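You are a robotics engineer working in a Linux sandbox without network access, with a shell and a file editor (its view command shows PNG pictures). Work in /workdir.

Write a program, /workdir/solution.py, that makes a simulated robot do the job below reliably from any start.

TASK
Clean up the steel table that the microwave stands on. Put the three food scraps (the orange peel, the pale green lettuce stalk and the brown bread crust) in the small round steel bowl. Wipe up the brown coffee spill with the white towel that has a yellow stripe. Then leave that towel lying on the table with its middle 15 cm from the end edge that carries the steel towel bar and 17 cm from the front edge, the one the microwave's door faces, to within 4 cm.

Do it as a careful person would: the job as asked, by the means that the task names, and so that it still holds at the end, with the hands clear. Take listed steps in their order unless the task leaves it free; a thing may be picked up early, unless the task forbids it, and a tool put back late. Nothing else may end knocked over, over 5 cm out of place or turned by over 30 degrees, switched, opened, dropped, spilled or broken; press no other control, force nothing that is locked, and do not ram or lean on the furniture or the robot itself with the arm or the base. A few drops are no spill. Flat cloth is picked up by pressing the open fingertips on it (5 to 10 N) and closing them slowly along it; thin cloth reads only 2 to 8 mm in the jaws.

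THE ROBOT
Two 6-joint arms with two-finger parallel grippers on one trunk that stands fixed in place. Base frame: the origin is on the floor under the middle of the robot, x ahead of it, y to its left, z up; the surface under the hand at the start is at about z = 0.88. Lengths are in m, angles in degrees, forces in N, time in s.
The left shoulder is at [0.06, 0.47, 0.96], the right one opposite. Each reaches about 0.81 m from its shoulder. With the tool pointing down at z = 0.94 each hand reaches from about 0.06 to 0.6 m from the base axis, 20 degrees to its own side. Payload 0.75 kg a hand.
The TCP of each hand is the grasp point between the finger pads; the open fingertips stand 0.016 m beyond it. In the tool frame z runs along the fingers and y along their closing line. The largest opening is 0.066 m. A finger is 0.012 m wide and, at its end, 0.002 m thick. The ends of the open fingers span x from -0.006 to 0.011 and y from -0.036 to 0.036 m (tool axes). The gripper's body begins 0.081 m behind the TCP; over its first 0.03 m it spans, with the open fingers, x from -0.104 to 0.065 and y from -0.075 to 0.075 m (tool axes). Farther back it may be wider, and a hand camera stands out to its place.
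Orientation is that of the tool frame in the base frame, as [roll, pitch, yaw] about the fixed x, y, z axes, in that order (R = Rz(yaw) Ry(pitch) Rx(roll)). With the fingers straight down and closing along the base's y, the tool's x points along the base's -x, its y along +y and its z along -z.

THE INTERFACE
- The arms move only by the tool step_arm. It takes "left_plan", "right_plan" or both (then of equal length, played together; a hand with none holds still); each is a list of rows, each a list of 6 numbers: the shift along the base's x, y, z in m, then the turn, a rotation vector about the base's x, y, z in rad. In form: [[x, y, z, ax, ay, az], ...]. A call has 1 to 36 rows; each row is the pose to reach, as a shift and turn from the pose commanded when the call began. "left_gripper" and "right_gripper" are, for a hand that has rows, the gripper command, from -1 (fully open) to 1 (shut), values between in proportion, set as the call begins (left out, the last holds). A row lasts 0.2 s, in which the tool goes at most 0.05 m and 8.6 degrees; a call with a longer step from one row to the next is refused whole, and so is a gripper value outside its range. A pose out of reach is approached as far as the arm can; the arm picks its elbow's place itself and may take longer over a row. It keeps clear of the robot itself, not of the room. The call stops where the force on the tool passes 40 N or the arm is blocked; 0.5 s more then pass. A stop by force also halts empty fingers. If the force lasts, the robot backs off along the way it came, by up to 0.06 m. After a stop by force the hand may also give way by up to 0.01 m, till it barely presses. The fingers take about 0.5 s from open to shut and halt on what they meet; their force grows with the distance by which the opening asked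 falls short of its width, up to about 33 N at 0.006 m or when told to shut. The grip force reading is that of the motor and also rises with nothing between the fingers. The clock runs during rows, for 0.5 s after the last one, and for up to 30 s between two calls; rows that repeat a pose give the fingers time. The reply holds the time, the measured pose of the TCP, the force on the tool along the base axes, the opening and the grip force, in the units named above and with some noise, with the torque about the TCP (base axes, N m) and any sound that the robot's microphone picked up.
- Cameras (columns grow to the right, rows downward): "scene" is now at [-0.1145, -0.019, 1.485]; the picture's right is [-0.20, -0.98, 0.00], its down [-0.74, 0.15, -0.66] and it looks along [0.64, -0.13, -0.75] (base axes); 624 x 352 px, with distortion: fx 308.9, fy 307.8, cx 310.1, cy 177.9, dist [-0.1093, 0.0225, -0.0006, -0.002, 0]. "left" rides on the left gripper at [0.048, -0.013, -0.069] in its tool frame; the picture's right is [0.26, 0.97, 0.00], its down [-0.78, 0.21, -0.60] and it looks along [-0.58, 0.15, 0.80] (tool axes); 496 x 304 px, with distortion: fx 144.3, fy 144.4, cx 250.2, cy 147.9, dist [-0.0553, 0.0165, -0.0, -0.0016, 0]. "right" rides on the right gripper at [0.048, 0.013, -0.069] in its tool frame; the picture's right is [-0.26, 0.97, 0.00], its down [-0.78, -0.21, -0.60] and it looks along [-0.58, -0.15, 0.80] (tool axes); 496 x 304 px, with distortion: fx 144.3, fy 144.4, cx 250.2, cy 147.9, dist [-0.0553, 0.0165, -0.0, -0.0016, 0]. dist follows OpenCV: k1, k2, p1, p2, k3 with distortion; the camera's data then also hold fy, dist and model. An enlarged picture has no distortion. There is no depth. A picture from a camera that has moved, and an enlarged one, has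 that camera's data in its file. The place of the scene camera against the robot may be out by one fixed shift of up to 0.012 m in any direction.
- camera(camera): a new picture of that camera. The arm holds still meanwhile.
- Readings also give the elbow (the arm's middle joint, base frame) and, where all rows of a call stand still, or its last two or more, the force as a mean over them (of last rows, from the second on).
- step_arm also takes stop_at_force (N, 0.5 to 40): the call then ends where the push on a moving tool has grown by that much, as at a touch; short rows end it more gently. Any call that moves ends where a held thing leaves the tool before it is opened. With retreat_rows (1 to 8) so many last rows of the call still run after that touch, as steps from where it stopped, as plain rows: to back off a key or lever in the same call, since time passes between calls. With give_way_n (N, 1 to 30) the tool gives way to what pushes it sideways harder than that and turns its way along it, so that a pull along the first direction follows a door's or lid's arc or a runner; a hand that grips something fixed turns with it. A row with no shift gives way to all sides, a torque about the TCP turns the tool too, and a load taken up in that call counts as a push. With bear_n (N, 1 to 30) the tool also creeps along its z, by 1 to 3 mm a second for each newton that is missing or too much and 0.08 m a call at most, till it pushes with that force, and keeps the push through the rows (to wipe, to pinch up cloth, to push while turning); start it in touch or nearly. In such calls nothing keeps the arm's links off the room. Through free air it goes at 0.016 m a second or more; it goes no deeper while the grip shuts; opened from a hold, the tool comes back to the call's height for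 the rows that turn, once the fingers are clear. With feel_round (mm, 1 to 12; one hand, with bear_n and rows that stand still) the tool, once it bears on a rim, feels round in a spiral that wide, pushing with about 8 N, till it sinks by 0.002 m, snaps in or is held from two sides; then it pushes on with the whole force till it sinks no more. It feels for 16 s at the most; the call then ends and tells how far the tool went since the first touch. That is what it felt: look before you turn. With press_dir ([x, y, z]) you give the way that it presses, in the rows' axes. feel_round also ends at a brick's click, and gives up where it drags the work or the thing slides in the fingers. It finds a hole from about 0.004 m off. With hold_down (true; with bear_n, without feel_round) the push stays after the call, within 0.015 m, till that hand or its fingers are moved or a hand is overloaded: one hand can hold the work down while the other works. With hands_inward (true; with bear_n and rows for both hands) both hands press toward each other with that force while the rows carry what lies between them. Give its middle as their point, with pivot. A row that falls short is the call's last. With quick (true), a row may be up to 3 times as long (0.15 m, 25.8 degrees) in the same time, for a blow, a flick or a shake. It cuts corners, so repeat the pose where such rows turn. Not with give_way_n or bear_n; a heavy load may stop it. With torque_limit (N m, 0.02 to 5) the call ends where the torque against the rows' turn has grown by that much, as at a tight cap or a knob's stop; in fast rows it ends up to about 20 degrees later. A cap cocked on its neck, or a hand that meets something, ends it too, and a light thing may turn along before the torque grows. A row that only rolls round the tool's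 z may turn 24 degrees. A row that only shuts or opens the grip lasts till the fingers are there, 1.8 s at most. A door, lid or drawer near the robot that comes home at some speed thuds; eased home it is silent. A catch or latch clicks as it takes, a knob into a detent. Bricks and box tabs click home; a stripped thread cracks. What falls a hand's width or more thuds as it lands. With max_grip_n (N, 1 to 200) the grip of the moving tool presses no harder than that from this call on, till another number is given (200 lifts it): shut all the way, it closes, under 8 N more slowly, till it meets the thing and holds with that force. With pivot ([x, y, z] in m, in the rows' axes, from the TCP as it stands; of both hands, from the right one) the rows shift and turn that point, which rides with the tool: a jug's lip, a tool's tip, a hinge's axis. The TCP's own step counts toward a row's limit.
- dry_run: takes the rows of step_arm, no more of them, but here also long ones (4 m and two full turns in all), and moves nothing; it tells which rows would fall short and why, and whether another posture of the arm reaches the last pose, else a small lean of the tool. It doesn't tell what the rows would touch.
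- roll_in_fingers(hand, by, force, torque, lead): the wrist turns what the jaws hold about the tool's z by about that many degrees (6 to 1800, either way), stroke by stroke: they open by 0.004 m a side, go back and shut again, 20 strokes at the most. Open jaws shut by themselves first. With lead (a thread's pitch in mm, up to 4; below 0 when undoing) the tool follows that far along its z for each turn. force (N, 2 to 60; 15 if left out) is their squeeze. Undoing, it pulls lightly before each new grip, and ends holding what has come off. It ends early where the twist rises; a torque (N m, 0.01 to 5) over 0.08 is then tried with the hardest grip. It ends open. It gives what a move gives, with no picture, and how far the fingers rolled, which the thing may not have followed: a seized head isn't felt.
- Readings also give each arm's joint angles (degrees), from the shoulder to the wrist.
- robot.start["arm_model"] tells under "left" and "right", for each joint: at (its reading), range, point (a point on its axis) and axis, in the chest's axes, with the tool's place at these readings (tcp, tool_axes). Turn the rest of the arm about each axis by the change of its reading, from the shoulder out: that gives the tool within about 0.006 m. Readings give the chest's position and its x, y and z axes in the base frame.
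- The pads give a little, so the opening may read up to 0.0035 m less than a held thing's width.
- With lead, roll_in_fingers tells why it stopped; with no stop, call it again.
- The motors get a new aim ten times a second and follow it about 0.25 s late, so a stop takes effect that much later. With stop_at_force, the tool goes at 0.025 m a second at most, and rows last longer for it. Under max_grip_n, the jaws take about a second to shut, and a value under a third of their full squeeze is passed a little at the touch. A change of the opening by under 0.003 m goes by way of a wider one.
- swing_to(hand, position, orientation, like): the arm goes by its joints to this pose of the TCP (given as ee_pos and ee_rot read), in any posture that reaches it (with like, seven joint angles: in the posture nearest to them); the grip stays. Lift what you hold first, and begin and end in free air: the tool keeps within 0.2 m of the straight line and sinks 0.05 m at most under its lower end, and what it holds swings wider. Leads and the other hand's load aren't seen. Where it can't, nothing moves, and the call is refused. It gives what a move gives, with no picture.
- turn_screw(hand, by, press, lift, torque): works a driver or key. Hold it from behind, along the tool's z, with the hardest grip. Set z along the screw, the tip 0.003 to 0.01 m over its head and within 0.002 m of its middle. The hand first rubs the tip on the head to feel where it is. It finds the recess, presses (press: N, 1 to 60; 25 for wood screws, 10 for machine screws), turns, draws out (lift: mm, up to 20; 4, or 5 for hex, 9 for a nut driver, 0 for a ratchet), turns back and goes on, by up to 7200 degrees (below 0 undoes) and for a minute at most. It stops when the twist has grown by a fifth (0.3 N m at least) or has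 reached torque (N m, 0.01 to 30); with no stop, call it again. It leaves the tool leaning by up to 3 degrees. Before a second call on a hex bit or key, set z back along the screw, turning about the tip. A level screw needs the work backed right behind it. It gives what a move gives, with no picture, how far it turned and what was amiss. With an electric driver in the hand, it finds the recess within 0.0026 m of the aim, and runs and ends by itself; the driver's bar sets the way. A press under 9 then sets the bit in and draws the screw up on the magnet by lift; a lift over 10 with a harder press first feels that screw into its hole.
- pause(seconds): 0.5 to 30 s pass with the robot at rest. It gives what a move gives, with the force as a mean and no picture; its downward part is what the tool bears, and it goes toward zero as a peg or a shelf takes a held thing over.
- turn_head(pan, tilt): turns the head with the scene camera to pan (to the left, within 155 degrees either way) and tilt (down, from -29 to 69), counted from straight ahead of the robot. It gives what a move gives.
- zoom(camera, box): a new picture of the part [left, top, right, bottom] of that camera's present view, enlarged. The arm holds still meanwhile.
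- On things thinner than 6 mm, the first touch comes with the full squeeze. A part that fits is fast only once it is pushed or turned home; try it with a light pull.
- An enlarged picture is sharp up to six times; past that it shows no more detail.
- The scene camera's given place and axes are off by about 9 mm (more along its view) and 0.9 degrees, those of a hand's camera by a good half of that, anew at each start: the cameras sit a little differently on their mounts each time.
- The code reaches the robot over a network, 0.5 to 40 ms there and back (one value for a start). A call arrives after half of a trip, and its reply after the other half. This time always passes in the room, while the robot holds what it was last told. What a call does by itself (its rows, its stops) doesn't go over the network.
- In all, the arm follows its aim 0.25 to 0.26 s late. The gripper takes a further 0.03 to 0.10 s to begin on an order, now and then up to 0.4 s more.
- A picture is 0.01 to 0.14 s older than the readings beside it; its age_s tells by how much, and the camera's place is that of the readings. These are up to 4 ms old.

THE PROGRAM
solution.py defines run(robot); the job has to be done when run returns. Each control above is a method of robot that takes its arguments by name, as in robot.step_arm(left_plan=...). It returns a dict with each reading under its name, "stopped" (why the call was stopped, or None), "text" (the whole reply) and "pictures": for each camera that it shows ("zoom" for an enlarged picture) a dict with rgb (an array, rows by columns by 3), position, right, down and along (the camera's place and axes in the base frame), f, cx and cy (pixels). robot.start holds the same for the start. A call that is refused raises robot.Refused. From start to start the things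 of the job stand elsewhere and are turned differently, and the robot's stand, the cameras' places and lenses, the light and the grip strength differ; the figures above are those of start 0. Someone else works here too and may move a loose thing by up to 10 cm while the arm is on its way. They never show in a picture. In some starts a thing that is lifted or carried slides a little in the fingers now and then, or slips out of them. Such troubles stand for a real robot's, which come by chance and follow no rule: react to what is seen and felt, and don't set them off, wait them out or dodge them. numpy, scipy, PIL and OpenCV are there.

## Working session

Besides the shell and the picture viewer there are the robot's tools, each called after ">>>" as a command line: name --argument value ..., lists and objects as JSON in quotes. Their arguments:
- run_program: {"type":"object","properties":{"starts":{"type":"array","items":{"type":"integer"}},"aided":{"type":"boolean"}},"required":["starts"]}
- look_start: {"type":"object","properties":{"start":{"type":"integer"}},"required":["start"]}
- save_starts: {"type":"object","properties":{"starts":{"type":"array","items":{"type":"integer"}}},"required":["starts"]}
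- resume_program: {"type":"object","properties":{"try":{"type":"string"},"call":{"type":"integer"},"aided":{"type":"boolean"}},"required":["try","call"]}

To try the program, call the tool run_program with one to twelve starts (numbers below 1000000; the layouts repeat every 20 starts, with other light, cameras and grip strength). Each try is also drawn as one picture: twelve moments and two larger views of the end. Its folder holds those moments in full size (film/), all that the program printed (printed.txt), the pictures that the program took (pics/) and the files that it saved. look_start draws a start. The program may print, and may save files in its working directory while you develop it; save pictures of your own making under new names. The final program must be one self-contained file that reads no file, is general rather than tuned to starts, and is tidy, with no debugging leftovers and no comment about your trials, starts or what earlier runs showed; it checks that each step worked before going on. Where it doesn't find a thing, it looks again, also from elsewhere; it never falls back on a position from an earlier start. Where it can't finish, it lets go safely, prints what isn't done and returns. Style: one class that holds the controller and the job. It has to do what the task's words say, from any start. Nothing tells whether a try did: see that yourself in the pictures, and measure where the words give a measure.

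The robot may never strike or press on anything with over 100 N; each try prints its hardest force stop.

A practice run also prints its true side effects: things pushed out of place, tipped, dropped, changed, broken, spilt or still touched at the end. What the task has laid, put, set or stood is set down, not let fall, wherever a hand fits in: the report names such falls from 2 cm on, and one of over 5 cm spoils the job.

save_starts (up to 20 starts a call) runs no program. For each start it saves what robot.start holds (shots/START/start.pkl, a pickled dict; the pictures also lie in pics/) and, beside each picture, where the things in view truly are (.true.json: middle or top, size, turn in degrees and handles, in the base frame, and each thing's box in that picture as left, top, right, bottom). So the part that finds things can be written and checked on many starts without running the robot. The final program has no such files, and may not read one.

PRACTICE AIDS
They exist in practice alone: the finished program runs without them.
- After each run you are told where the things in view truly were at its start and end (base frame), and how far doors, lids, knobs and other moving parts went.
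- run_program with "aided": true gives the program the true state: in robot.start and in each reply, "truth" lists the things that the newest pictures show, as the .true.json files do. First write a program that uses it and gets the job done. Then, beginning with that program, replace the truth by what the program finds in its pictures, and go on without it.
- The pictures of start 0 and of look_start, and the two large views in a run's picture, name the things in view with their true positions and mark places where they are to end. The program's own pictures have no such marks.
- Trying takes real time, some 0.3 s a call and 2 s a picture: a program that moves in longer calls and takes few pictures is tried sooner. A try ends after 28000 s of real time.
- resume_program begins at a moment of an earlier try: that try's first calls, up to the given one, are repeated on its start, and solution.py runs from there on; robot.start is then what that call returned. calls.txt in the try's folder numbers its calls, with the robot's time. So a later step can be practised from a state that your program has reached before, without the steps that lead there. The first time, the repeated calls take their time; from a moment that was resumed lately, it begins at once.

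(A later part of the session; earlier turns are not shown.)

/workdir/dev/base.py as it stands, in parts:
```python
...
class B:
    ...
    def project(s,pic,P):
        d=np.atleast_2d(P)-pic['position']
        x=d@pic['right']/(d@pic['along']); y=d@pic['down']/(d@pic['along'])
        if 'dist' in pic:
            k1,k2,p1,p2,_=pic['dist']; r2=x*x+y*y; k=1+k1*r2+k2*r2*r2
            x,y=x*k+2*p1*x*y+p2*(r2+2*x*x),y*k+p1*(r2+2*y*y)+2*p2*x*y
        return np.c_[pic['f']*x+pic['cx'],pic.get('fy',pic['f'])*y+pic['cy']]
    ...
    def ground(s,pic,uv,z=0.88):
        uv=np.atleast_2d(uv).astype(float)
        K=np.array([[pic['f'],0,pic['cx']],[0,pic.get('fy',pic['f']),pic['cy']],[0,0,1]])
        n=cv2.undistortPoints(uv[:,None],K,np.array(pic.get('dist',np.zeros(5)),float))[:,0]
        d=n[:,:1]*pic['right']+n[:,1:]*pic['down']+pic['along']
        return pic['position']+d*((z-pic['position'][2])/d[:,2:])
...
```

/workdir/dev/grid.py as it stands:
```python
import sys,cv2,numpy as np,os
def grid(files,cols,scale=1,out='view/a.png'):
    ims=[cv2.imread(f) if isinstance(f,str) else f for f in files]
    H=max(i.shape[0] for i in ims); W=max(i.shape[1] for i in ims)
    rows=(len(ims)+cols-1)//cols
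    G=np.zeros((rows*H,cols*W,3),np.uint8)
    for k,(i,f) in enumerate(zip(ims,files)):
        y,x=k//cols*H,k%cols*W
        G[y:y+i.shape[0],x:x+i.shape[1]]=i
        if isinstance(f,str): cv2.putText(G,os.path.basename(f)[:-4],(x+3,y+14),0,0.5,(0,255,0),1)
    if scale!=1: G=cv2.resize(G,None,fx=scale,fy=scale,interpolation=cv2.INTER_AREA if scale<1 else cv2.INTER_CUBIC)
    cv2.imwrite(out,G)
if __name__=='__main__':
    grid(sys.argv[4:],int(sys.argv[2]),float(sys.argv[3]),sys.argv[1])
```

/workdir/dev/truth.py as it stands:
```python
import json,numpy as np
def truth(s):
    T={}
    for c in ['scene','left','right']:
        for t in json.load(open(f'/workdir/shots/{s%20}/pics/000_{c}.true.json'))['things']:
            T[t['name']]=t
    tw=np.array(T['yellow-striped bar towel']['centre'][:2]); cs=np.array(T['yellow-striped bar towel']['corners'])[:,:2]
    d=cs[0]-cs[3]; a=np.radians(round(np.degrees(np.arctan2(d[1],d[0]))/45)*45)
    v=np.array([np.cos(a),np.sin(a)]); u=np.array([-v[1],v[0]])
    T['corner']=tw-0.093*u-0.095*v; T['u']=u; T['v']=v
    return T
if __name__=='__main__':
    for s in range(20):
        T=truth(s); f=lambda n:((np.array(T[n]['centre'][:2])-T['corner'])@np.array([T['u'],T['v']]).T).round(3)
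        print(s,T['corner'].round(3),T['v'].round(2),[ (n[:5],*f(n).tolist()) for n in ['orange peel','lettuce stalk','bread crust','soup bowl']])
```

>>> run_program --starts '[0,1,3,4,5,6,7,8,10,11]' --aided true

```text
start 0: the program ran to its end; ended at 8 s after 9 calls; force stops 0; side effects: none; picture: runs/010_start0/film.png
truly, at the start (base frame, m): orange peel middle [0.47, -0.028, 0.887], turned 31.0 degrees; soup bowl middle [0.718, 0.151, 0.906], turned 8.0 degrees; lettuce stalk middle [0.639, -0.181, 0.888], turned -2.0 degrees; bread crust middle [0.602, -0.088, 0.889], turned -134.0 degrees; yellow-striped bar towel middle [0.425, -0.208, 0.884], its own corners [[0.415, -0.094, 0.881], [0.409, -0.098, 0.883], [0.414, -0.102, 0.884], [0.42, -0.104, 0.885]], 26% lying open; microwave time dial middle [0.76, -0.177, 1.037], turned to 0.0 degrees (shut 0.0, open 330.0); microwave start button middle [0.75, -0.199, 0.929], slid to -0.0 (shut 0.0, open 0.002)
truly, at the end (base frame, m): orange peel middle [0.47, -0.028, 0.887], turned 31.0 degrees; soup bowl middle [0.718, 0.151, 0.906], turned 8.0 degrees; lettuce stalk middle [0.639, -0.181, 0.888], turned -2.0 degrees; bread crust middle [0.602, -0.088, 0.889], turned -134.0 degrees; yellow-striped bar towel middle [0.425, -0.208, 0.884], its own corners [[0.415, -0.094, 0.881], [0.409, -0.098, 0.883], [0.414, -0.102, 0.884], [0.42, -0.104, 0.885]], 26% lying open
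truly, parts that move: microwave time dial turns from 0 (shut) to 330 (open) degrees: 0 at the start, 0 to 0 on the way, 0 at the end; microwave start button slides from 0 (shut) to 2 (open) mm: -0 at the start, -0 to -0 on the way, -0 at the end
 t 2.1 [0.1834, 0.248, 1.1751] [179.6, -0.2, -180.0] F [6.0, -11.2, 9.7]  w 0.0659 0.1 [60.9, -15.6, 0.0, 84.2, 0.0, 111.9, 60.9] 
 t 2.1 [0.2791, -0.3379, 1.1703] [-179.7, -0.4, -180.0] F [11.7, 6.0, 9.8]  w 0.0659 0.1 [31.1, -15.6, 0.0, 85.1, 0.0, 111.1, 31.0] 
 t 6.7 [0.1439, 0.7087, 1.172] [-179.7, -0.3, -110.3] F [-1.7, -6.5, -5.5]  w 0.0659 0.1 [-70.9, -16.1, 0.0, 85.2, 0.3, 111.3, -1.1] 
 t 6.7 [0.1419, -0.7112, 1.1703] [179.9, -0.7, 110.4] F [0.1, 2.6, -8.2]  w 0.0659 0.0 [-71.2, -15.7, 0.0, 85.2, 0.0, 111.3, -1.7]

start 1: the program ran to its end; ended at 8 s after 9 calls; force stops 0; side effects: none; picture: runs/010_start1/film.png
truly, at the start (base frame, m): orange peel middle [0.31, -0.163, 0.887], turned -118.0 degrees; soup bowl middle [0.454, 0.02, 0.906], turned -65.0 degrees; lettuce stalk middle [0.316, -0.281, 0.888], turned -100.0 degrees; bread crust middle [0.47, -0.127, 0.889], turned -97.0 degrees; yellow-striped bar towel middle [0.348, -0.397, 0.884], its own corners [[0.26, -0.323, 0.881], [0.259, -0.33, 0.883], [0.265, -0.33, 0.884], [0.271, -0.326, 0.885]], 26% lying open; oil bottle lid middle [0.43, 0.53, 1.083], turned -90.0 degrees; hot sauce bottle lid middle [0.5, 0.43, 1.083], turned -90.0 degrees; oil bottle middle [0.43, 0.53, 0.984], turned -90.0 degrees; hot sauce bottle middle [0.5, 0.43, 0.984], turned -90.0 degrees; dip cup middle [0.37, 0.7, 0.898], turned -90.0 degrees; microwave time dial middle [0.563, -0.138, 1.037], turned to 0.0 degrees (shut 0.0, open 330.0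); dip cup middle [0.37, 0.8, 0.898], turned -90.0 degrees
truly, at the end (base frame, m): orange peel middle [0.31, -0.163, 0.887], turned -118.0 degrees; soup bowl middle [0.454, 0.02, 0.906], turned -65.0 degrees; lettuce stalk middle [0.316, -0.281, 0.888], turned -100.0 degrees; bread crust middle [0.47, -0.127, 0.889], turned -97.0 degrees; yellow-striped bar towel middle [0.348, -0.397, 0.884], its own corners [[0.26, -0.323, 0.881], [0.259, -0.33, 0.883], [0.265, -0.33, 0.884], [0.271, -0.326, 0.885]], 26% lying open; oil bottle lid middle [0.43, 0.53, 1.083], turned -90.0 degrees; dip cup middle [0.37, 0.7, 0.898], turned -90.0 degrees; dip cup middle [0.37, 0.8, 0.898], turned -90.0 degrees; oil bottle middle [0.43, 0.53, 0.984], turned -90.0 degrees; dip cup middle [0.37, 0.9, 0.898], turned -90.0 degrees
truly, parts that move: microwave time dial turns from 0 (shut) to 330 (open) degrees: 0 at the start, 0 to 0 on the way, 0 at the end; microwave start button slides from 0 (shut) to 2 (open) mm: -0 at the start, -0 to -0 on the way, -0 at the end; microwave stop button slides from 0 (shut) to 2 (open) mm: -0 at the start, -0 to -0 on the way, -0 at the end
 t 2.1 [0.3077, 0.4696, 1.1696] [179.9, -0.4, -179.9] F [-9.3, -0.4, -10.6]  w 0.066 0.1 [0.1, -17.2, 0.0, 86.7, -0.1, 111.0, 0.1] 
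 t 2.1 [0.2794, -0.3577, 1.1684] [-179.6, -0.6, 179.9] F [-8.8, -4.6, -10.5]  w 0.066 0.0 [27.1, -17.3, 0.0, 87.0, 0.0, 111.0, 27.2] 
 t 6.6 [0.1485, 0.7029, 1.1706] [179.8, -0.1, -110.2] F [-3.0, -9.0, -10.9]  w 0.066 0.0 [-69.0, -17.1, 0.0, 86.3, -0.2, 110.9, 0.6] 
 t 6.6 [0.1505, -0.7054, 1.1689] [-180.0, -0.9, 110.3] F [2.3, -7.6, 6.4]  w 0.066 0.1 [-69.0, -16.1, 0.0, 85.9, 0.0, 111.2, 0.7]

start 3: the program ran to its end; ended at 8 s after 9 calls; force stops 0; side effects: none; picture: runs/010_start3/film.png
truly, at the start (base frame, m): orange peel middle [0.439, -0.126, 0.887], turned -43.0 degrees; soup bowl middle [0.573, -0.065, 0.906], turned 69.0 degrees; lettuce stalk middle [0.534, -0.252, 0.888], turned -2.0 degrees; bread crust middle [0.692, -0.272, 0.889], turned 61.0 degrees; yellow-striped bar towel middle [0.39, -0.314, 0.884], its own corners [[0.38, -0.2, 0.881], [0.374, -0.204, 0.883], [0.379, -0.208, 0.884], [0.385, -0.21, 0.885]], 26% lying open; microwave time dial middle [0.724, -0.284, 1.037], turned to 0.0 degrees (shut 0.0, open 330.0); microwave start button middle [0.715, -0.305, 0.929], slid to -0.0 (shut 0.0, open 0.002)
truly, at the end (base frame, m): orange peel middle [0.439, -0.126, 0.887], turned -43.0 degrees; soup bowl middle [0.573, -0.065, 0.906], turned 69.0 degrees; lettuce stalk middle [0.534, -0.252, 0.888], turned -2.0 degrees; bread crust middle [0.692, -0.272, 0.889], turned 61.0 degrees; yellow-striped bar towel middle [0.39, -0.314, 0.884], its own corners [[0.38, -0.2, 0.881], [0.374, -0.204, 0.883], [0.379, -0.208, 0.884], [0.385, -0.21, 0.885]], 26% lying open
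truly, parts that move: microwave time dial turns from 0 (shut) to 330 (open) degrees: 0 at the start, 0 to 0 on the way, 0 at the end; microwave start button slides from 0 (shut) to 2 (open) mm: -0 at the start, -0 to -0 on the way, -0 at the end
 t 2.1 [0.3153, 0.4704, 1.1713] [180.0, -0.5, 179.9] F [11.5, -0.7, 8.9]  w 0.066 0.2 [-0.1, -15.7, 0.0, 85.0, 0.0, 111.3, -0.2] 
 t 2.1 [0.296, -0.3719, 1.1689] [-179.7, -0.7, -179.9] F [12.0, 5.3, 8.9]  w 0.066 0.0 [22.6, -15.6, 0.0, 85.4, 0.0, 111.0, 22.4] 
 t 6.7 [0.1405, 0.702, 1.1713] [-180.0, -0.3, -110.4] F [-2.6, -10.2, -12.8]  w 0.066 0.0 [-70.9, -17.5, 0.0, 86.6, 0.0, 111.3, -1.3] 
 t 6.7 [0.1414, -0.7086, 1.1689] [179.9, -1.1, 110.2] F [-0.7, 3.5, -8.3]  w 0.066 0.0 [-71.2, -16.0, 0.0, 85.8, 0.1, 111.4, -1.5]

start 4: the program ran to its end; ended at 8 s after 9 calls; force stops 0; side effects: none; picture: runs/010_start4/film.png
truly, at the start (base frame, m): orange peel middle [0.347, -0.177, 0.887], turned 83.0 degrees; soup bowl middle [0.42, 0.23, 0.906], turned -176.0 degrees; lettuce stalk middle [0.414, 0.069, 0.888], turned -132.0 degrees; bread crust middle [0.502, -0.074, 0.889], turned -49.0 degrees; yellow-striped bar towel middle [0.398, -0.347, 0.884], its own corners [[0.31, -0.273, 0.881], [0.309, -0.28, 0.883], [0.315, -0.28, 0.884], [0.321, -0.276, 0.885]], 26% lying open; microwave table top [0.668, -0.04, 0.88], turned -90.0 degrees; microwave time dial middle [0.613, -0.088, 1.037], turned to 0.0 degrees (shut 0.0, open 330.0); microwave door middle [0.638, 0.156, 1.031], turned to 0.0 degrees (shut 0.0, open 100.0); microwave start button middle [0.622, -0.11, 0.929], slid to -0.0 (shut 0.0, open 0.002); microwave stop button middle [0.622, -0.066, 0.929], slid to -0.0 (shut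 0.0, open 0.002)
truly, at the end (base frame, m): orange peel middle [0.347, -0.177, 0.887], turned 83.0 degrees; soup bowl middle [0.42, 0.23, 0.906], turned -176.0 degrees; lettuce stalk middle [0.414, 0.069, 0.888], turned -132.0 degrees; bread crust middle [0.502, -0.074, 0.889], turned -49.0 degrees; yellow-striped bar towel middle [0.398, -0.347, 0.884], its own corners [[0.31, -0.273, 0.881], [0.309, -0.28, 0.883], [0.315, -0.28, 0.884], [0.321, -0.276, 0.885]], 26% lying open; microwave table top [0.668, -0.04, 0.88], turned -90.0 degrees; oil bottle lid middle [0.48, 0.58, 1.083], turned -90.0 degrees; dip cup middle [0.42, 0.75, 0.898], turned -90.0 degrees; oil bottle middle [0.48, 0.58, 0.984], turned -90.0 degrees
truly, parts that move: microwave time dial turns from 0 (shut) to 330 (open) degrees: 0 at the start, 0 to 0 on the way, 0 at the end; microwave door turns from 0 (shut) to 100 (open) degrees: 0 at the start, 0 to 0 on the way, 0 at the end; microwave start button slides from 0 (shut) to 2 (open) mm: -0 at the start, -0 to -0 on the way, -0 at the end; microwave stop button slides from 0 (shut) to 2 (open) mm: -0 at the start, -0 to -0 on the way, -0 at the end
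 t 2.1 [0.1782, 0.2467, 1.174] [179.7, -0.2, 180.0] F [6.4, -9.5, 7.6]  w 0.066 0.1 [62.1, -16.0, 0.0, 84.7, 0.0, 111.7, 62.0] 
 t 2.1 [0.2263, -0.2774, 1.1684] [-179.6, -0.3, -179.9] F [8.0, 8.6, 8.6]  w 0.066 0.1 [49.2, -16.0, 0.0, 85.8, 0.1, 110.7, 49.0] 
 t 6.6 [0.1452, 0.7062, 1.1751] [-179.6, 0.0, -110.4] F [-1.8, -10.0, -9.7]  w 0.066 0.0 [-70.5, -16.5, 0.0, 84.9, 0.5, 111.6, -0.8] 
 t 6.6 [0.1413, -0.708, 1.1744] [179.5, -0.3, 110.4] F [-2.6, 9.2, -9.6]  w 0.066 0.0 [-71.5, -16.2, 0.0, 84.9, 0.5, 111.7, -1.7]

start 5: the program ran to its end; ended at 8 s after 9 calls; force stops 0; side effects: none; picture: runs/010_start5/film.png
truly, at the start (base frame, m): orange peel middle [0.426, -0.004, 0.887], turned 21.0 degrees; soup bowl middle [0.701, 0.136, 0.906], turned -47.0 degrees; lettuce stalk middle [0.568, -0.173, 0.888], turned -171.0 degrees; bread crust middle [0.66, -0.054, 0.889], turned -20.0 degrees; yellow-striped bar towel middle [0.39, -0.173, 0.884], its own corners [[0.38, -0.058, 0.881], [0.374, -0.063, 0.883], [0.379, -0.067, 0.884], [0.385, -0.068, 0.885]], 26% lying open; microwave table top [0.798, -0.147, 0.88], turned -135.0 degrees; microwave time dial middle [0.724, -0.142, 1.037], turned to 0.0 degrees (shut 0.0, open 330.0)
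truly, at the end (base frame, m): orange peel middle [0.426, -0.004, 0.887], turned 21.0 degrees; soup bowl middle [0.701, 0.136, 0.906], turned -47.0 degrees; lettuce stalk middle [0.568, -0.173, 0.888], turned -171.0 degrees; bread crust middle [0.66, -0.054, 0.889], turned -20.0 degrees; yellow-striped bar towel middle [0.39, -0.173, 0.884], its own corners [[0.38, -0.058, 0.881], [0.374, -0.063, 0.883], [0.379, -0.067, 0.884], [0.385, -0.068, 0.885]], 26% lying open; microwave table top [0.798, -0.147, 0.88], turned -135.0 degrees
truly, parts that move: microwave time dial turns from 0 (shut) to 330 (open) degrees: 0 at the start, 0 to 0 on the way, 0 at the end
 t 2.1 [0.1798, 0.2466, 1.1753] [179.8, -0.2, 179.9] F [5.2, -8.2, 9.5]  w 0.066 0.1 [61.7, -15.8, 0.0, 84.3, 0.1, 111.8, 61.6] 
 t 2.1 [0.2238, -0.2745, 1.1717] [-179.6, -0.3, 179.9] F [7.7, 11.1, 9.8]  w 0.066 0.1 [50.0, -15.7, 0.0, 84.8, 0.0, 111.4, 50.0] 
 t 6.7 [0.1441, 0.7107, 1.1714] [-179.5, -0.4, -110.2] F [-0.3, -0.2, -1.0]  w 0.066 0.0 [-71.2, -15.7, 0.0, 85.0, 0.6, 111.2, -1.2] 
 t 6.7 [0.1426, -0.7087, 1.1719] [179.7, -0.4, 110.1] F [-1.7, 6.4, -7.4]  w 0.066 0.1 [-71.1, -16.2, 0.0, 85.3, 0.3, 111.3, -1.2]

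start 6: the program ran to its end; ended at 8 s after 9 calls; force stops 0; side effects: none; picture: runs/010_start6/film.png
truly, at the start (base frame, m): orange peel middle [0.267, -0.054, 0.887], turned -14.0 degrees; soup bowl middle [0.396, 0.18, 0.906], turned 167.0 degrees; lettuce stalk middle [0.427, -0.058, 0.888], turned 31.0 degrees; bread crust middle [0.503, 0.041, 0.889], turned 132.0 degrees; yellow-striped bar towel middle [0.348, -0.297, 0.884], its own corners [[0.26, -0.223, 0.881], [0.259, -0.23, 0.883], [0.265, -0.23, 0.884], [0.271, -0.226, 0.885]], 26% lying open; oil bottle lid middle [0.43, 0.63, 1.083], turned -90.0 degrees; hot sauce bottle lid middle [0.5, 0.53, 1.083], turned -90.0 degrees; oil bottle middle [0.43, 0.63, 0.984], turned -90.0 degrees; hot sauce bottle middle [0.5, 0.53, 0.984], turned -90.0 degrees; microwave time dial middle [0.563, -0.038, 1.037], turned to 0.0 degrees (shut 0.0, open 330.0); microwave start button middle [0.572, -0.06, 0.929], slid to -0.0 (shut 0.0, open 0.002); microwave door middle [0.588, 0.206, 1.031], turned to 0.0 degrees (shut 0.0, open 100.0); microwave stop button middle [0.572, -0.016, 0.929], slid to -0.0 (shut 0.0, open 0.002); dip cup middle [0.37, 0.8, 0.898], turned -90.0 degrees
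truly, at the end (base frame, m): orange peel middle [0.267, -0.054, 0.887], turned -14.0 degrees; soup bowl middle [0.396, 0.18, 0.906], turned 167.0 degrees; lettuce stalk middle [0.427, -0.058, 0.888], turned 31.0 degrees; bread crust middle [0.503, 0.041, 0.889], turned 132.0 degrees; yellow-striped bar towel middle [0.348, -0.297, 0.884], its own corners [[0.26, -0.223, 0.881], [0.259, -0.23, 0.883], [0.265, -0.23, 0.884], [0.271, -0.226, 0.885]], 26% lying open; oil bottle lid middle [0.43, 0.63, 1.083], turned -90.0 degrees; oil bottle middle [0.43, 0.63, 0.984], turned -90.0 degrees; dip cup middle [0.37, 0.8, 0.898], turned -90.0 degrees; hot sauce bottle lid middle [0.5, 0.53, 1.083], turned -90.0 degrees; dip cup middle [0.37, 0.9, 0.898], turned -90.0 degrees; hot sauce bottle middle [0.5, 0.53, 0.984], turned -90.0 degrees
truly, parts that move: microwave time dial turns from 0 (shut) to 330 (open) degrees: 0 at the start, 0 to 0 on the way, 0 at the end; microwave start button slides from 0 (shut) to 2 (open) mm: -0 at the start, -0 to -0 on the way, -0 at the end; microwave door turns from 0 (shut) to 100 (open) degrees: 0 at the start, 0 to 0 on the way, 0 at the end; microwave stop button slides from 0 (shut) to 2 (open) mm: -0 at the start, -0 to -0 on the way, -0 at the end
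 t 2.1 [0.3075, 0.4703, 1.1695] [180.0, -0.4, 179.9] F [-8.4, 0.5, -12.6]  w 0.0661 0.1 [0.0, -17.2, 0.0, 86.7, 0.0, 111.0, -0.2] 
 t 2.1 [0.2281, -0.2769, 1.1686] [-179.7, -0.2, -180.0] F [8.2, 8.8, 8.5]  w 0.0661 0.0 [49.0, -15.8, 0.0, 85.6, 0.0, 110.6, 48.9] 
 t 6.7 [0.1477, 0.7039, 1.1714] [-180.0, 0.0, -110.4] F [0.3, -0.2, 1.3]  w 0.0661 0.2 [-69.4, -16.9, 0.0, 86.0, 0.0, 111.0, 0.1] 
 t 6.7 [0.1426, -0.7077, 1.1734] [179.6, -0.3, 110.4] F [-1.7, 4.7, -6.9]  w 0.0661 0.1 [-71.2, -16.3, 0.0, 85.2, 0.4, 111.5, -1.4]

start 7: the program ran to its end; ended at 8 s after 9 calls; force stops 0; side effects: none; picture: runs/010_start7/film.png
truly, at the start (base frame, m): orange peel middle [0.565, -0.046, 0.887], turned 60.0 degrees; soup bowl middle [0.6, 0.093, 0.906], turned 132.0 degrees; lettuce stalk middle [0.505, -0.126, 0.888], turned -152.0 degrees; bread crust middle [0.552, -0.185, 0.889], turned -103.0 degrees; yellow-striped bar towel middle [0.39, -0.173, 0.884], its own corners [[0.38, -0.058, 0.881], [0.374, -0.063, 0.883], [0.379, -0.067, 0.884], [0.385, -0.068, 0.885]], 26% lying open; microwave table top [0.798, -0.147, 0.88], turned -135.0 degrees; microwave time dial middle [0.724, -0.142, 1.037], turned to 0.0 degrees (shut 0.0, open 330.0); microwave start button middle [0.715, -0.164, 0.929], slid to -0.0 (shut 0.0, open 0.002)
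truly, at the end (base frame, m): orange peel middle [0.565, -0.046, 0.887], turned 60.0 degrees; soup bowl middle [0.6, 0.093, 0.906], turned 132.0 degrees; lettuce stalk middle [0.505, -0.126, 0.888], turned -152.0 degrees; bread crust middle [0.552, -0.185, 0.889], turned -103.0 degrees; yellow-striped bar towel middle [0.39, -0.173, 0.884], its own corners [[0.38, -0.058, 0.881], [0.374, -0.063, 0.883], [0.379, -0.067, 0.884], [0.385, -0.068, 0.885]], 26% lying open; microwave table top [0.798, -0.147, 0.88], turned -135.0 degrees
truly, parts that move: microwave time dial turns from 0 (shut) to 330 (open) degrees: 0 at the start, 0 to 0 on the way, 0 at the end; microwave start button slides from 0 (shut) to 2 (open) mm: -0 at the start, -0 to -0 on the way, -0 at the end
 t 2.1 [0.1781, 0.2459, 1.1754] [179.9, -0.1, 179.8] F [5.1, -10.1, 10.0]  w 0.0659 0.1 [62.1, -16.0, 0.0, 84.4, 0.1, 111.7, 61.9] 
 t 2.1 [0.2615, -0.3122, 1.1702] [-179.7, -0.2, -179.9] F [10.2, 6.3, 8.9]  w 0.0659 0.1 [38.1, -15.7, 0.0, 85.2, -0.1, 110.9, 37.9] 
 t 6.7 [0.1446, 0.7096, 1.1733] [-179.5, -0.2, -110.2] F [-2.0, -4.9, -5.8]  w 0.0659 0.1 [-70.9, -15.9, 0.0, 84.8, 0.5, 111.4, -1.0] 
 t 6.7 [0.1403, -0.7077, 1.1698] [179.7, -0.9, 110.4] F [-1.4, 6.0, -8.8]  w 0.0659 0.0 [-71.5, -16.3, 0.0, 85.8, 0.2, 111.4, -1.9]

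start 8: the program ran to its end; ended at 8 s after 9 calls; force stops 0; side effects: none; picture: runs/010_start8/film.png
truly, at the start (base frame, m): orange peel middle [0.404, -0.235, 0.887], turned -167.0 degrees; soup bowl middle [0.304, -0.04, 0.906], turned -156.0 degrees; lettuce stalk middle [0.309, -0.296, 0.888], turned -7.0 degrees; bread crust middle [0.482, -0.102, 0.889], turned -34.0 degrees; yellow-striped bar towel middle [0.348, -0.397, 0.884], its own corners [[0.26, -0.323, 0.881], [0.259, -0.33, 0.883], [0.265, -0.33, 0.884], [0.271, -0.326, 0.885]], 26% lying open; oil bottle lid middle [0.43, 0.53, 1.083], turned -90.0 degrees; hot sauce bottle lid middle [0.5, 0.43, 1.083], turned -90.0 degrees; oil bottle middle [0.43, 0.53, 0.984], turned -90.0 degrees; hot sauce bottle middle [0.5, 0.43, 0.984], turned -90.0 degrees; dip cup middle [0.37, 0.7, 0.898], turned -90.0 degrees; microwave time dial middle [0.563, -0.138, 1.037], turned to 0.0 degrees (shut 0.0, open 330.0); microwave start button middle [0.572, -0.16, 0.929], slid to -0.0 (shut 0.0, open 0.002); dip cup middle [0.37, 0.8, 0.898], turned -90.0 degrees; microwave stop button middle [0.572, -0.116, 0.929], slid to -0.0 (shut 0.0, open 0.002); microwave door middle [0.588, 0.106, 1.031], turned to 0.0 degrees (shut 0.0, open 100.0)
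truly, at the end (base frame, m): orange peel middle [0.404, -0.235, 0.887], turned -167.0 degrees; soup bowl middle [0.304, -0.04, 0.906], turned -156.0 degrees; lettuce stalk middle [0.309, -0.296, 0.888], turned -7.0 degrees; bread crust middle [0.482, -0.102, 0.889], turned -34.0 degrees; yellow-striped bar towel middle [0.348, -0.397, 0.884], its own corners [[0.26, -0.323, 0.881], [0.259, -0.33, 0.883], [0.265, -0.33, 0.884], [0.271, -0.326, 0.885]], 26% lying open; oil bottle lid middle [0.43, 0.53, 1.083], turned -90.0 degrees; dip cup middle [0.37, 0.7, 0.898], turned -90.0 degrees; dip cup middle [0.37, 0.8, 0.898], turned -90.0 degrees; oil bottle middle [0.43, 0.53, 0.984], turned -90.0 degrees; dip cup middle [0.37, 0.9, 0.898], turned -90.0 degrees; hot sauce bottle lid middle [0.5, 0.43, 1.083], turned -90.0 degrees
truly, parts that move: microwave time dial turns from 0 (shut) to 330 (open) degrees: 0 at the start, 0 to 0 on the way, 0 at the end; microwave start button slides from 0 (shut) to 2 (open) mm: -0 at the start, -0 to -0 on the way, -0 at the end; microwave stop button slides from 0 (shut) to 2 (open) mm: -0 at the start, -0 to -0 on the way, -0 at the end; microwave door turns from 0 (shut) to 100 (open) degrees: 0 at the start, 0 to 0 on the way, 0 at the end
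 t 2.1 [0.3158, 0.4696, 1.1695] [-180.0, -0.8, 180.0] F [12.5, -0.8, 9.4]  w 0.066 0.0 [0.0, -15.5, 0.0, 85.2, 0.0, 111.1, 0.0] 
 t 2.1 [0.3121, -0.4318, 1.1699] [-179.8, -0.4, -179.9] F [11.2, 0.9, 7.6]  w 0.066 0.1 [8.7, -15.8, 0.0, 85.4, -0.2, 111.0, 8.5] 
 t 6.7 [0.1416, 0.708, 1.1703] [-179.9, -0.8, -110.4] F [5.8, 11.3, 10.7]  w 0.066 0.1 [-71.2, -16.2, 0.0, 85.7, 0.1, 111.4, -1.6] 
 t 6.7 [0.1401, -0.7078, 1.1688] [180.0, -0.8, 110.1] F [-0.2, 1.0, -3.5]  w 0.066 0.0 [-71.4, -16.4, 0.0, 86.2, 0.0, 111.1, -1.5]

start 10: the program ran to its end; ended at 8 s after 9 calls; force stops 0; side effects: none; picture: runs/010_start10/film.png
truly, at the start (base frame, m): orange peel middle [0.456, -0.047, 0.887], turned 62.0 degrees; soup bowl middle [0.68, 0.178, 0.906], turned 100.0 degrees; lettuce stalk middle [0.409, -0.011, 0.888], turned 33.0 degrees; bread crust middle [0.665, -0.175, 0.889], turned -60.0 degrees; yellow-striped bar towel middle [0.39, -0.173, 0.884], its own corners [[0.38, -0.058, 0.881], [0.374, -0.063, 0.883], [0.379, -0.067, 0.884], [0.385, -0.068, 0.885]], 26% lying open; microwave time dial middle [0.724, -0.142, 1.037], turned to 0.0 degrees (shut 0.0, open 330.0)
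truly, at the end (base frame, m): orange peel middle [0.456, -0.047, 0.887], turned 62.0 degrees; soup bowl middle [0.68, 0.178, 0.906], turned 100.0 degrees; lettuce stalk middle [0.409, -0.011, 0.888], turned 33.0 degrees; bread crust middle [0.665, -0.175, 0.889], turned -60.0 degrees; yellow-striped bar towel middle [0.39, -0.173, 0.884], its own corners [[0.38, -0.058, 0.881], [0.374, -0.063, 0.883], [0.379, -0.067, 0.884], [0.385, -0.068, 0.885]], 26% lying open
truly, parts that move: microwave time dial turns from 0 (shut) to 330 (open) degrees: 0 at the start, 0 to 0 on the way, 0 at the end
 t 2.1 [0.18, 0.2469, 1.1764] [179.6, 0.0, -180.0] F [4.9, -11.0, 9.5]  w 0.0659 0.0 [61.8, -15.7, 0.0, 84.0, -0.1, 112.1, 61.7] 
 t 2.1 [0.2279, -0.2772, 1.17] [-179.6, -0.4, -179.9] F [8.8, 9.0, 9.9]  w 0.0659 0.1 [48.9, -15.6, 0.0, 85.2, 0.1, 111.0, 48.7] 
 t 6.7 [0.1459, 0.7087, 1.1701] [-179.7, -0.1, -110.3] F [-1.8, -7.0, -6.6]  w 0.0659 0.2 [-70.5, -16.2, 0.0, 85.7, 0.4, 110.7, -0.6] 
 t 6.7 [0.1408, -0.7074, 1.1719] [179.8, -0.6, 110.3] F [-2.2, 8.6, -12.8]  w 0.0659 0.1 [-71.4, -16.3, 0.0, 85.4, 0.2, 111.6, -1.6]

start 11: the program ran to its end; ended at 8 s after 9 calls; force stops 0; side effects: none; picture: runs/010_start11/film.png
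truly, at the start (base frame, m): orange peel middle [0.265, 0.458, 0.887], turned 117.0 degrees; soup bowl middle [0.345, 0.6, 0.906], turned -55.0 degrees; lettuce stalk middle [0.48, 0.421, 0.888], turned -69.0 degrees; bread crust middle [0.526, 0.568, 0.889], turned -102.0 degrees; yellow-striped bar towel middle [0.348, 0.303, 0.884], its own corners [[0.26, 0.377, 0.881], [0.259, 0.37, 0.883], [0.265, 0.37, 0.884], [0.271, 0.374, 0.885]], 26% lying open; microwave time dial middle [0.563, 0.561, 1.037], turned to 0.0 degrees (shut 0.0, open 330.0)
truly, at the end (base frame, m): orange peel middle [0.265, 0.458, 0.887], turned 117.0 degrees; soup bowl middle [0.345, 0.6, 0.906], turned -55.0 degrees; lettuce stalk middle [0.48, 0.421, 0.888], turned -69.0 degrees; bread crust middle [0.526, 0.568, 0.889], turned -102.0 degrees; yellow-striped bar towel middle [0.348, 0.303, 0.884], its own corners [[0.26, 0.377, 0.881], [0.259, 0.37, 0.883], [0.265, 0.37, 0.884], [0.271, 0.374, 0.885]], 26% lying open; microwave time dial middle [0.563, 0.561, 1.037], turned to 0.0 degrees (shut 0.0, open 330.0)
truly, parts that move: microwave time dial turns from 0 (shut) to 330 (open) degrees: 0 at the start, 0 to 0 on the way, 0 at the end; microwave start button slides from 0 (shut) to 2 (open) mm: -0 at the start, -0 to -0 on the way, -0 at the end
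 t 2.1 [0.2593, 0.3278, 1.1686] [179.7, -0.6, -179.9] F [-7.9, 6.7, -9.7]  w 0.066 0.0 [35.4, -17.5, 0.0, 87.2, 0.1, 111.1, 35.4] 
 t 2.1 [0.3086, -0.47, 1.1697] [179.9, -0.3, -179.9] F [-11.1, -0.3, -14.2]  w 0.066 0.2 [-0.1, -17.1, 0.0, 86.5, 0.1, 110.9, -0.1] 
 t 6.7 [0.1515, 0.7059, 1.1689] [-179.8, -1.1, -110.3] F [5.1, 12.2, 10.5]  w 0.066 0.0 [-69.0, -15.8, 0.0, 85.6, 0.2, 111.4, 0.8] 
 t 6.7 [0.1489, -0.7083, 1.1681] [179.9, -0.7, 110.5] F [5.3, -11.0, 10.8]  w 0.066 0.1 [-69.6, -15.9, 0.0, 85.8, 0.1, 110.8, -0.1]
```

```bash
cd /workdir; cat > dev/rect.py <<'E'
import sys,pickle,numpy as np,cv2
sys.path.insert(0,'dev')
from truth import truth
from base import B
from grid import grid
def rect(pic,T,u0,u1,v0,v1,res,z=0.88):
    U,V=np.meshgrid(np.arange(u1,u0,-res),np.arange(v1,v0,-res))
    P=T['corner']+U[...,None]*T['u']+V[...,None]*T['v']
    uv=B.project(None,pic,np.c_[P.reshape(-1,2),np.full(U.size,z)]).reshape(*U.shape,2).astype(np.float32)
    return cv2.remap(pic['rgb'][:,:,::-1].copy(),uv[...,0],uv[...,1],cv2.INTER_LINEAR)
if __name__=='__main__':
    ims=[]
    for s in [0,1,3,4,5,6,7,8,10,11]:
        pics=pickle.load(open(f'runs/010_start{s}/survey.pkl','rb')); T=truth(s)
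        im=rect(pics[2],T,-0.15,0.9,-0.1,0.45,0.002)
        px=lambda u,v:(int(round((0.9-u)/0.002)),int(round((0.45-v)/0.002)))
        for u,v in [(-0.02,-0.024),(0.82,-0.024),(-0.02,0.4),(0.3,0.321)]: cv2.circle(im,px(u,v),3,(0,255,0),1)
        for n in ['orange peel','lettuce stalk','bread crust']:
            cv2.circle(im,px(*((np.array(T[n]['centre'][:2])-T['corner'])@np.array([T['u'],T['v']]).T)),2,(255,0,0),-1)
        cv2.putText(im,str(s),(5,15),0,0.6,(0,255,0),2)
        ims.append(im)
    grid(ims,3)
E
python3 dev/rect.py
```

```text
(no output)
```

View /workdir/view/a.png

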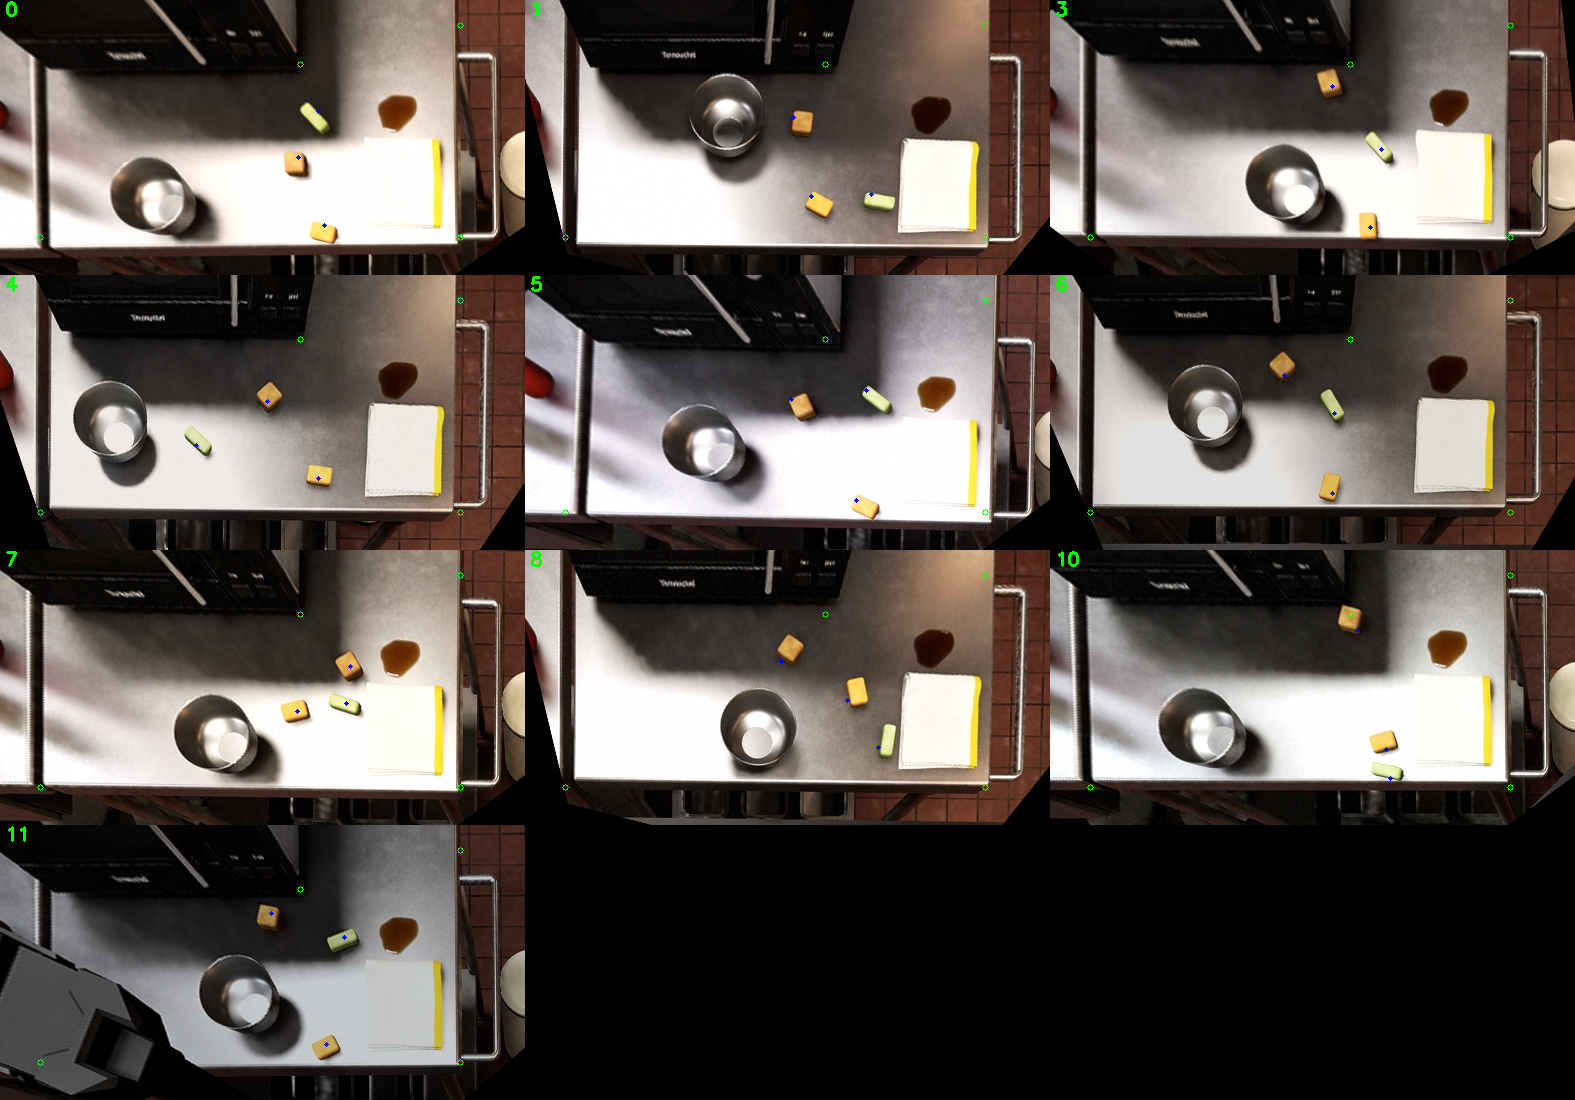

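View /workdir/runs/002_start1/pics/000_scene.png

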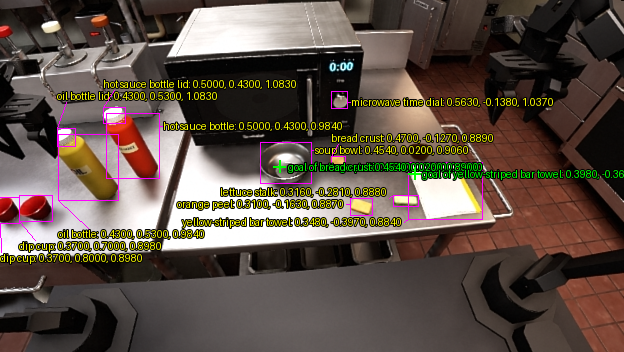

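```bash
cd /workdir; sed -i "s/tw-0.093\*u-0.095\*v;/tw-0.113*u-0.12*v;/" dev/truth.py; cat > dev/col.py <<'E'
import sys,pickle,numpy as np,cv2
sys.path.insert(0,'dev')
from truth import truth
from base import B
from grid import grid
ims=[]
for s in [0,1,3,4,5,6,7,8,10,11]:
    pics=pickle.load(open(f'runs/010_start{s}/survey.pkl','rb')); T=truth(s)
    pic=pics[3]; rgb=cv2.GaussianBlur(pic['rgb'],(0,0),1).astype(np.float32)
    R,G,Bl=cv2.split(rgb)
    sat=(rgb.max(2)-Bl)/(rgb.max(2)+15)
    m=(sat>0.36).astype(np.uint8); m=cv2.morphologyEx(m,cv2.MORPH_OPEN,np.ones((3,3)))
    n,lab,st,c=cv2.connectedComponentsWithStats(m)
    out=[]
    for i in range(1,n):
        if st[i,4]<150: continue
        P=B.ground(None,pic,c[i],0.888)[0]; uv=(P[:2]-T['corner'])@np.array([T['u'],T['v']]).T
        if uv[0]<0 or uv[1]<0: continue
        col=np.median(rgb[lab==i],0)
        out.append((uv.round(2).tolist(),col.astype(int).tolist(),round(float(col[1]/col[0]),2),round(float(np.median(sat[lab==i])),2)))
    print(s,round(pic['f']),out)
    if s in (0,1,5,11): ims+= [pic['rgb'][:,:,::-1],cv2.cvtColor(np.clip(sat*300,0,255).astype(np.uint8),cv2.COLOR_GRAY2BGR),pics[5]['rgb'][:,:,::-1]]
grid(ims,3,0.85)
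E
python3 dev/col.py
```

```text
0 780 [([0.66, 0.1], [68, 51, 35], 0.75, 0.38), ([0.28, 0.23], [169, 170, 91], 1.01, 0.41), ([0.32, 0.14], [225, 164, 87], 0.73, 0.57), ([0.12, 0.24], [95, 41, 4], 0.43, 0.82), ([0.04, 0.09], [254, 224, 46], 0.88, 0.77), ([0.27, 0.0], [254, 207, 89], 0.81, 0.61)]
1 818 [([0.12, 0.24], [35, 9, 2], 0.26, 0.64), ([0.03, 0.08], [251, 226, 49], 0.9, 0.75), ([0.37, 0.22], [205, 145, 72], 0.71, 0.59), ([0.22, 0.06], [100, 107, 49], 1.07, 0.43), ([0.33, 0.06], [254, 210, 93], 0.83, 0.59)]
3 825 [([0.35, 0.3], [157, 108, 55], 0.69, 0.58), ([0.12, 0.25], [53, 19, 2], 0.36, 0.73), ([0.24, 0.15], [96, 99, 43], 1.04, 0.45), ([0.04, 0.1], [247, 213, 42], 0.86, 0.78)]
4 916 [([0.13, 0.26], [36, 10, 2], 0.28, 0.65), ([0.05, 0.1], [233, 204, 40], 0.88, 0.77), ([0.38, 0.22], [181, 131, 65], 0.72, 0.58), ([0.28, 0.07], [237, 193, 90], 0.81, 0.58)]
5 722 [([0.36, 0.2], [188, 137, 79], 0.73, 0.53), ([0.09, 0.23], [99, 48, 8], 0.48, 0.8), ([0.23, 0.01], [254, 212, 114], 0.83, 0.51), ([0.02, 0.08], [254, 227, 59], 0.89, 0.72)]
6 886 [([0.13, 0.27], [24, 5, 1], 0.21, 0.57), ([0.45, 0.28], [150, 100, 46], 0.67, 0.61), ([0.05, 0.11], [211, 182, 29], 0.86, 0.8), ([0.36, 0.2], [117, 126, 65], 1.08, 0.42), ([0.36, 0.05], [209, 162, 65], 0.78, 0.64)]
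7 720 [([0.55, 0.13], [66, 50, 35], 0.76, 0.39), ([0.22, 0.23], [190, 136, 66], 0.72, 0.6), ([0.32, 0.15], [248, 197, 81], 0.79, 0.63), ([0.12, 0.25], [97, 44, 5], 0.45, 0.82), ([0.22, 0.15], [114, 119, 55], 1.04, 0.44), ([0.04, 0.1], [251, 216, 43], 0.86, 0.78)]
8 815 [([0.11, 0.27], [45, 12, 3], 0.27, 0.69), ([0.03, 0.11], [251, 225, 51], 0.9, 0.74), ([0.39, 0.27], [200, 145, 70], 0.73, 0.58), ([0.26, 0.18], [252, 208, 87], 0.83, 0.59), ([0.2, 0.06], [121, 127, 64], 1.05, 0.42)]
10 722 [([0.31, 0.33], [140, 99, 49], 0.71, 0.58), ([0.12, 0.27], [86, 40, 5], 0.47, 0.8), ([0.25, 0.09], [235, 189, 82], 0.8, 0.61), ([0.04, 0.12], [239, 211, 44], 0.88, 0.76), ([0.23, 0.02], [132, 145, 76], 1.1, 0.42)]
11 705 [([0.38, 0.28], [122, 86, 46], 0.7, 0.55), ([0.23, 0.23], [71, 77, 35], 1.08, 0.42), ([0.12, 0.25], [62, 27, 3], 0.44, 0.76), ([0.26, 0.02], [183, 149, 71], 0.81, 0.56), ([0.04, 0.1], [186, 166, 36], 0.89, 0.74)]
```

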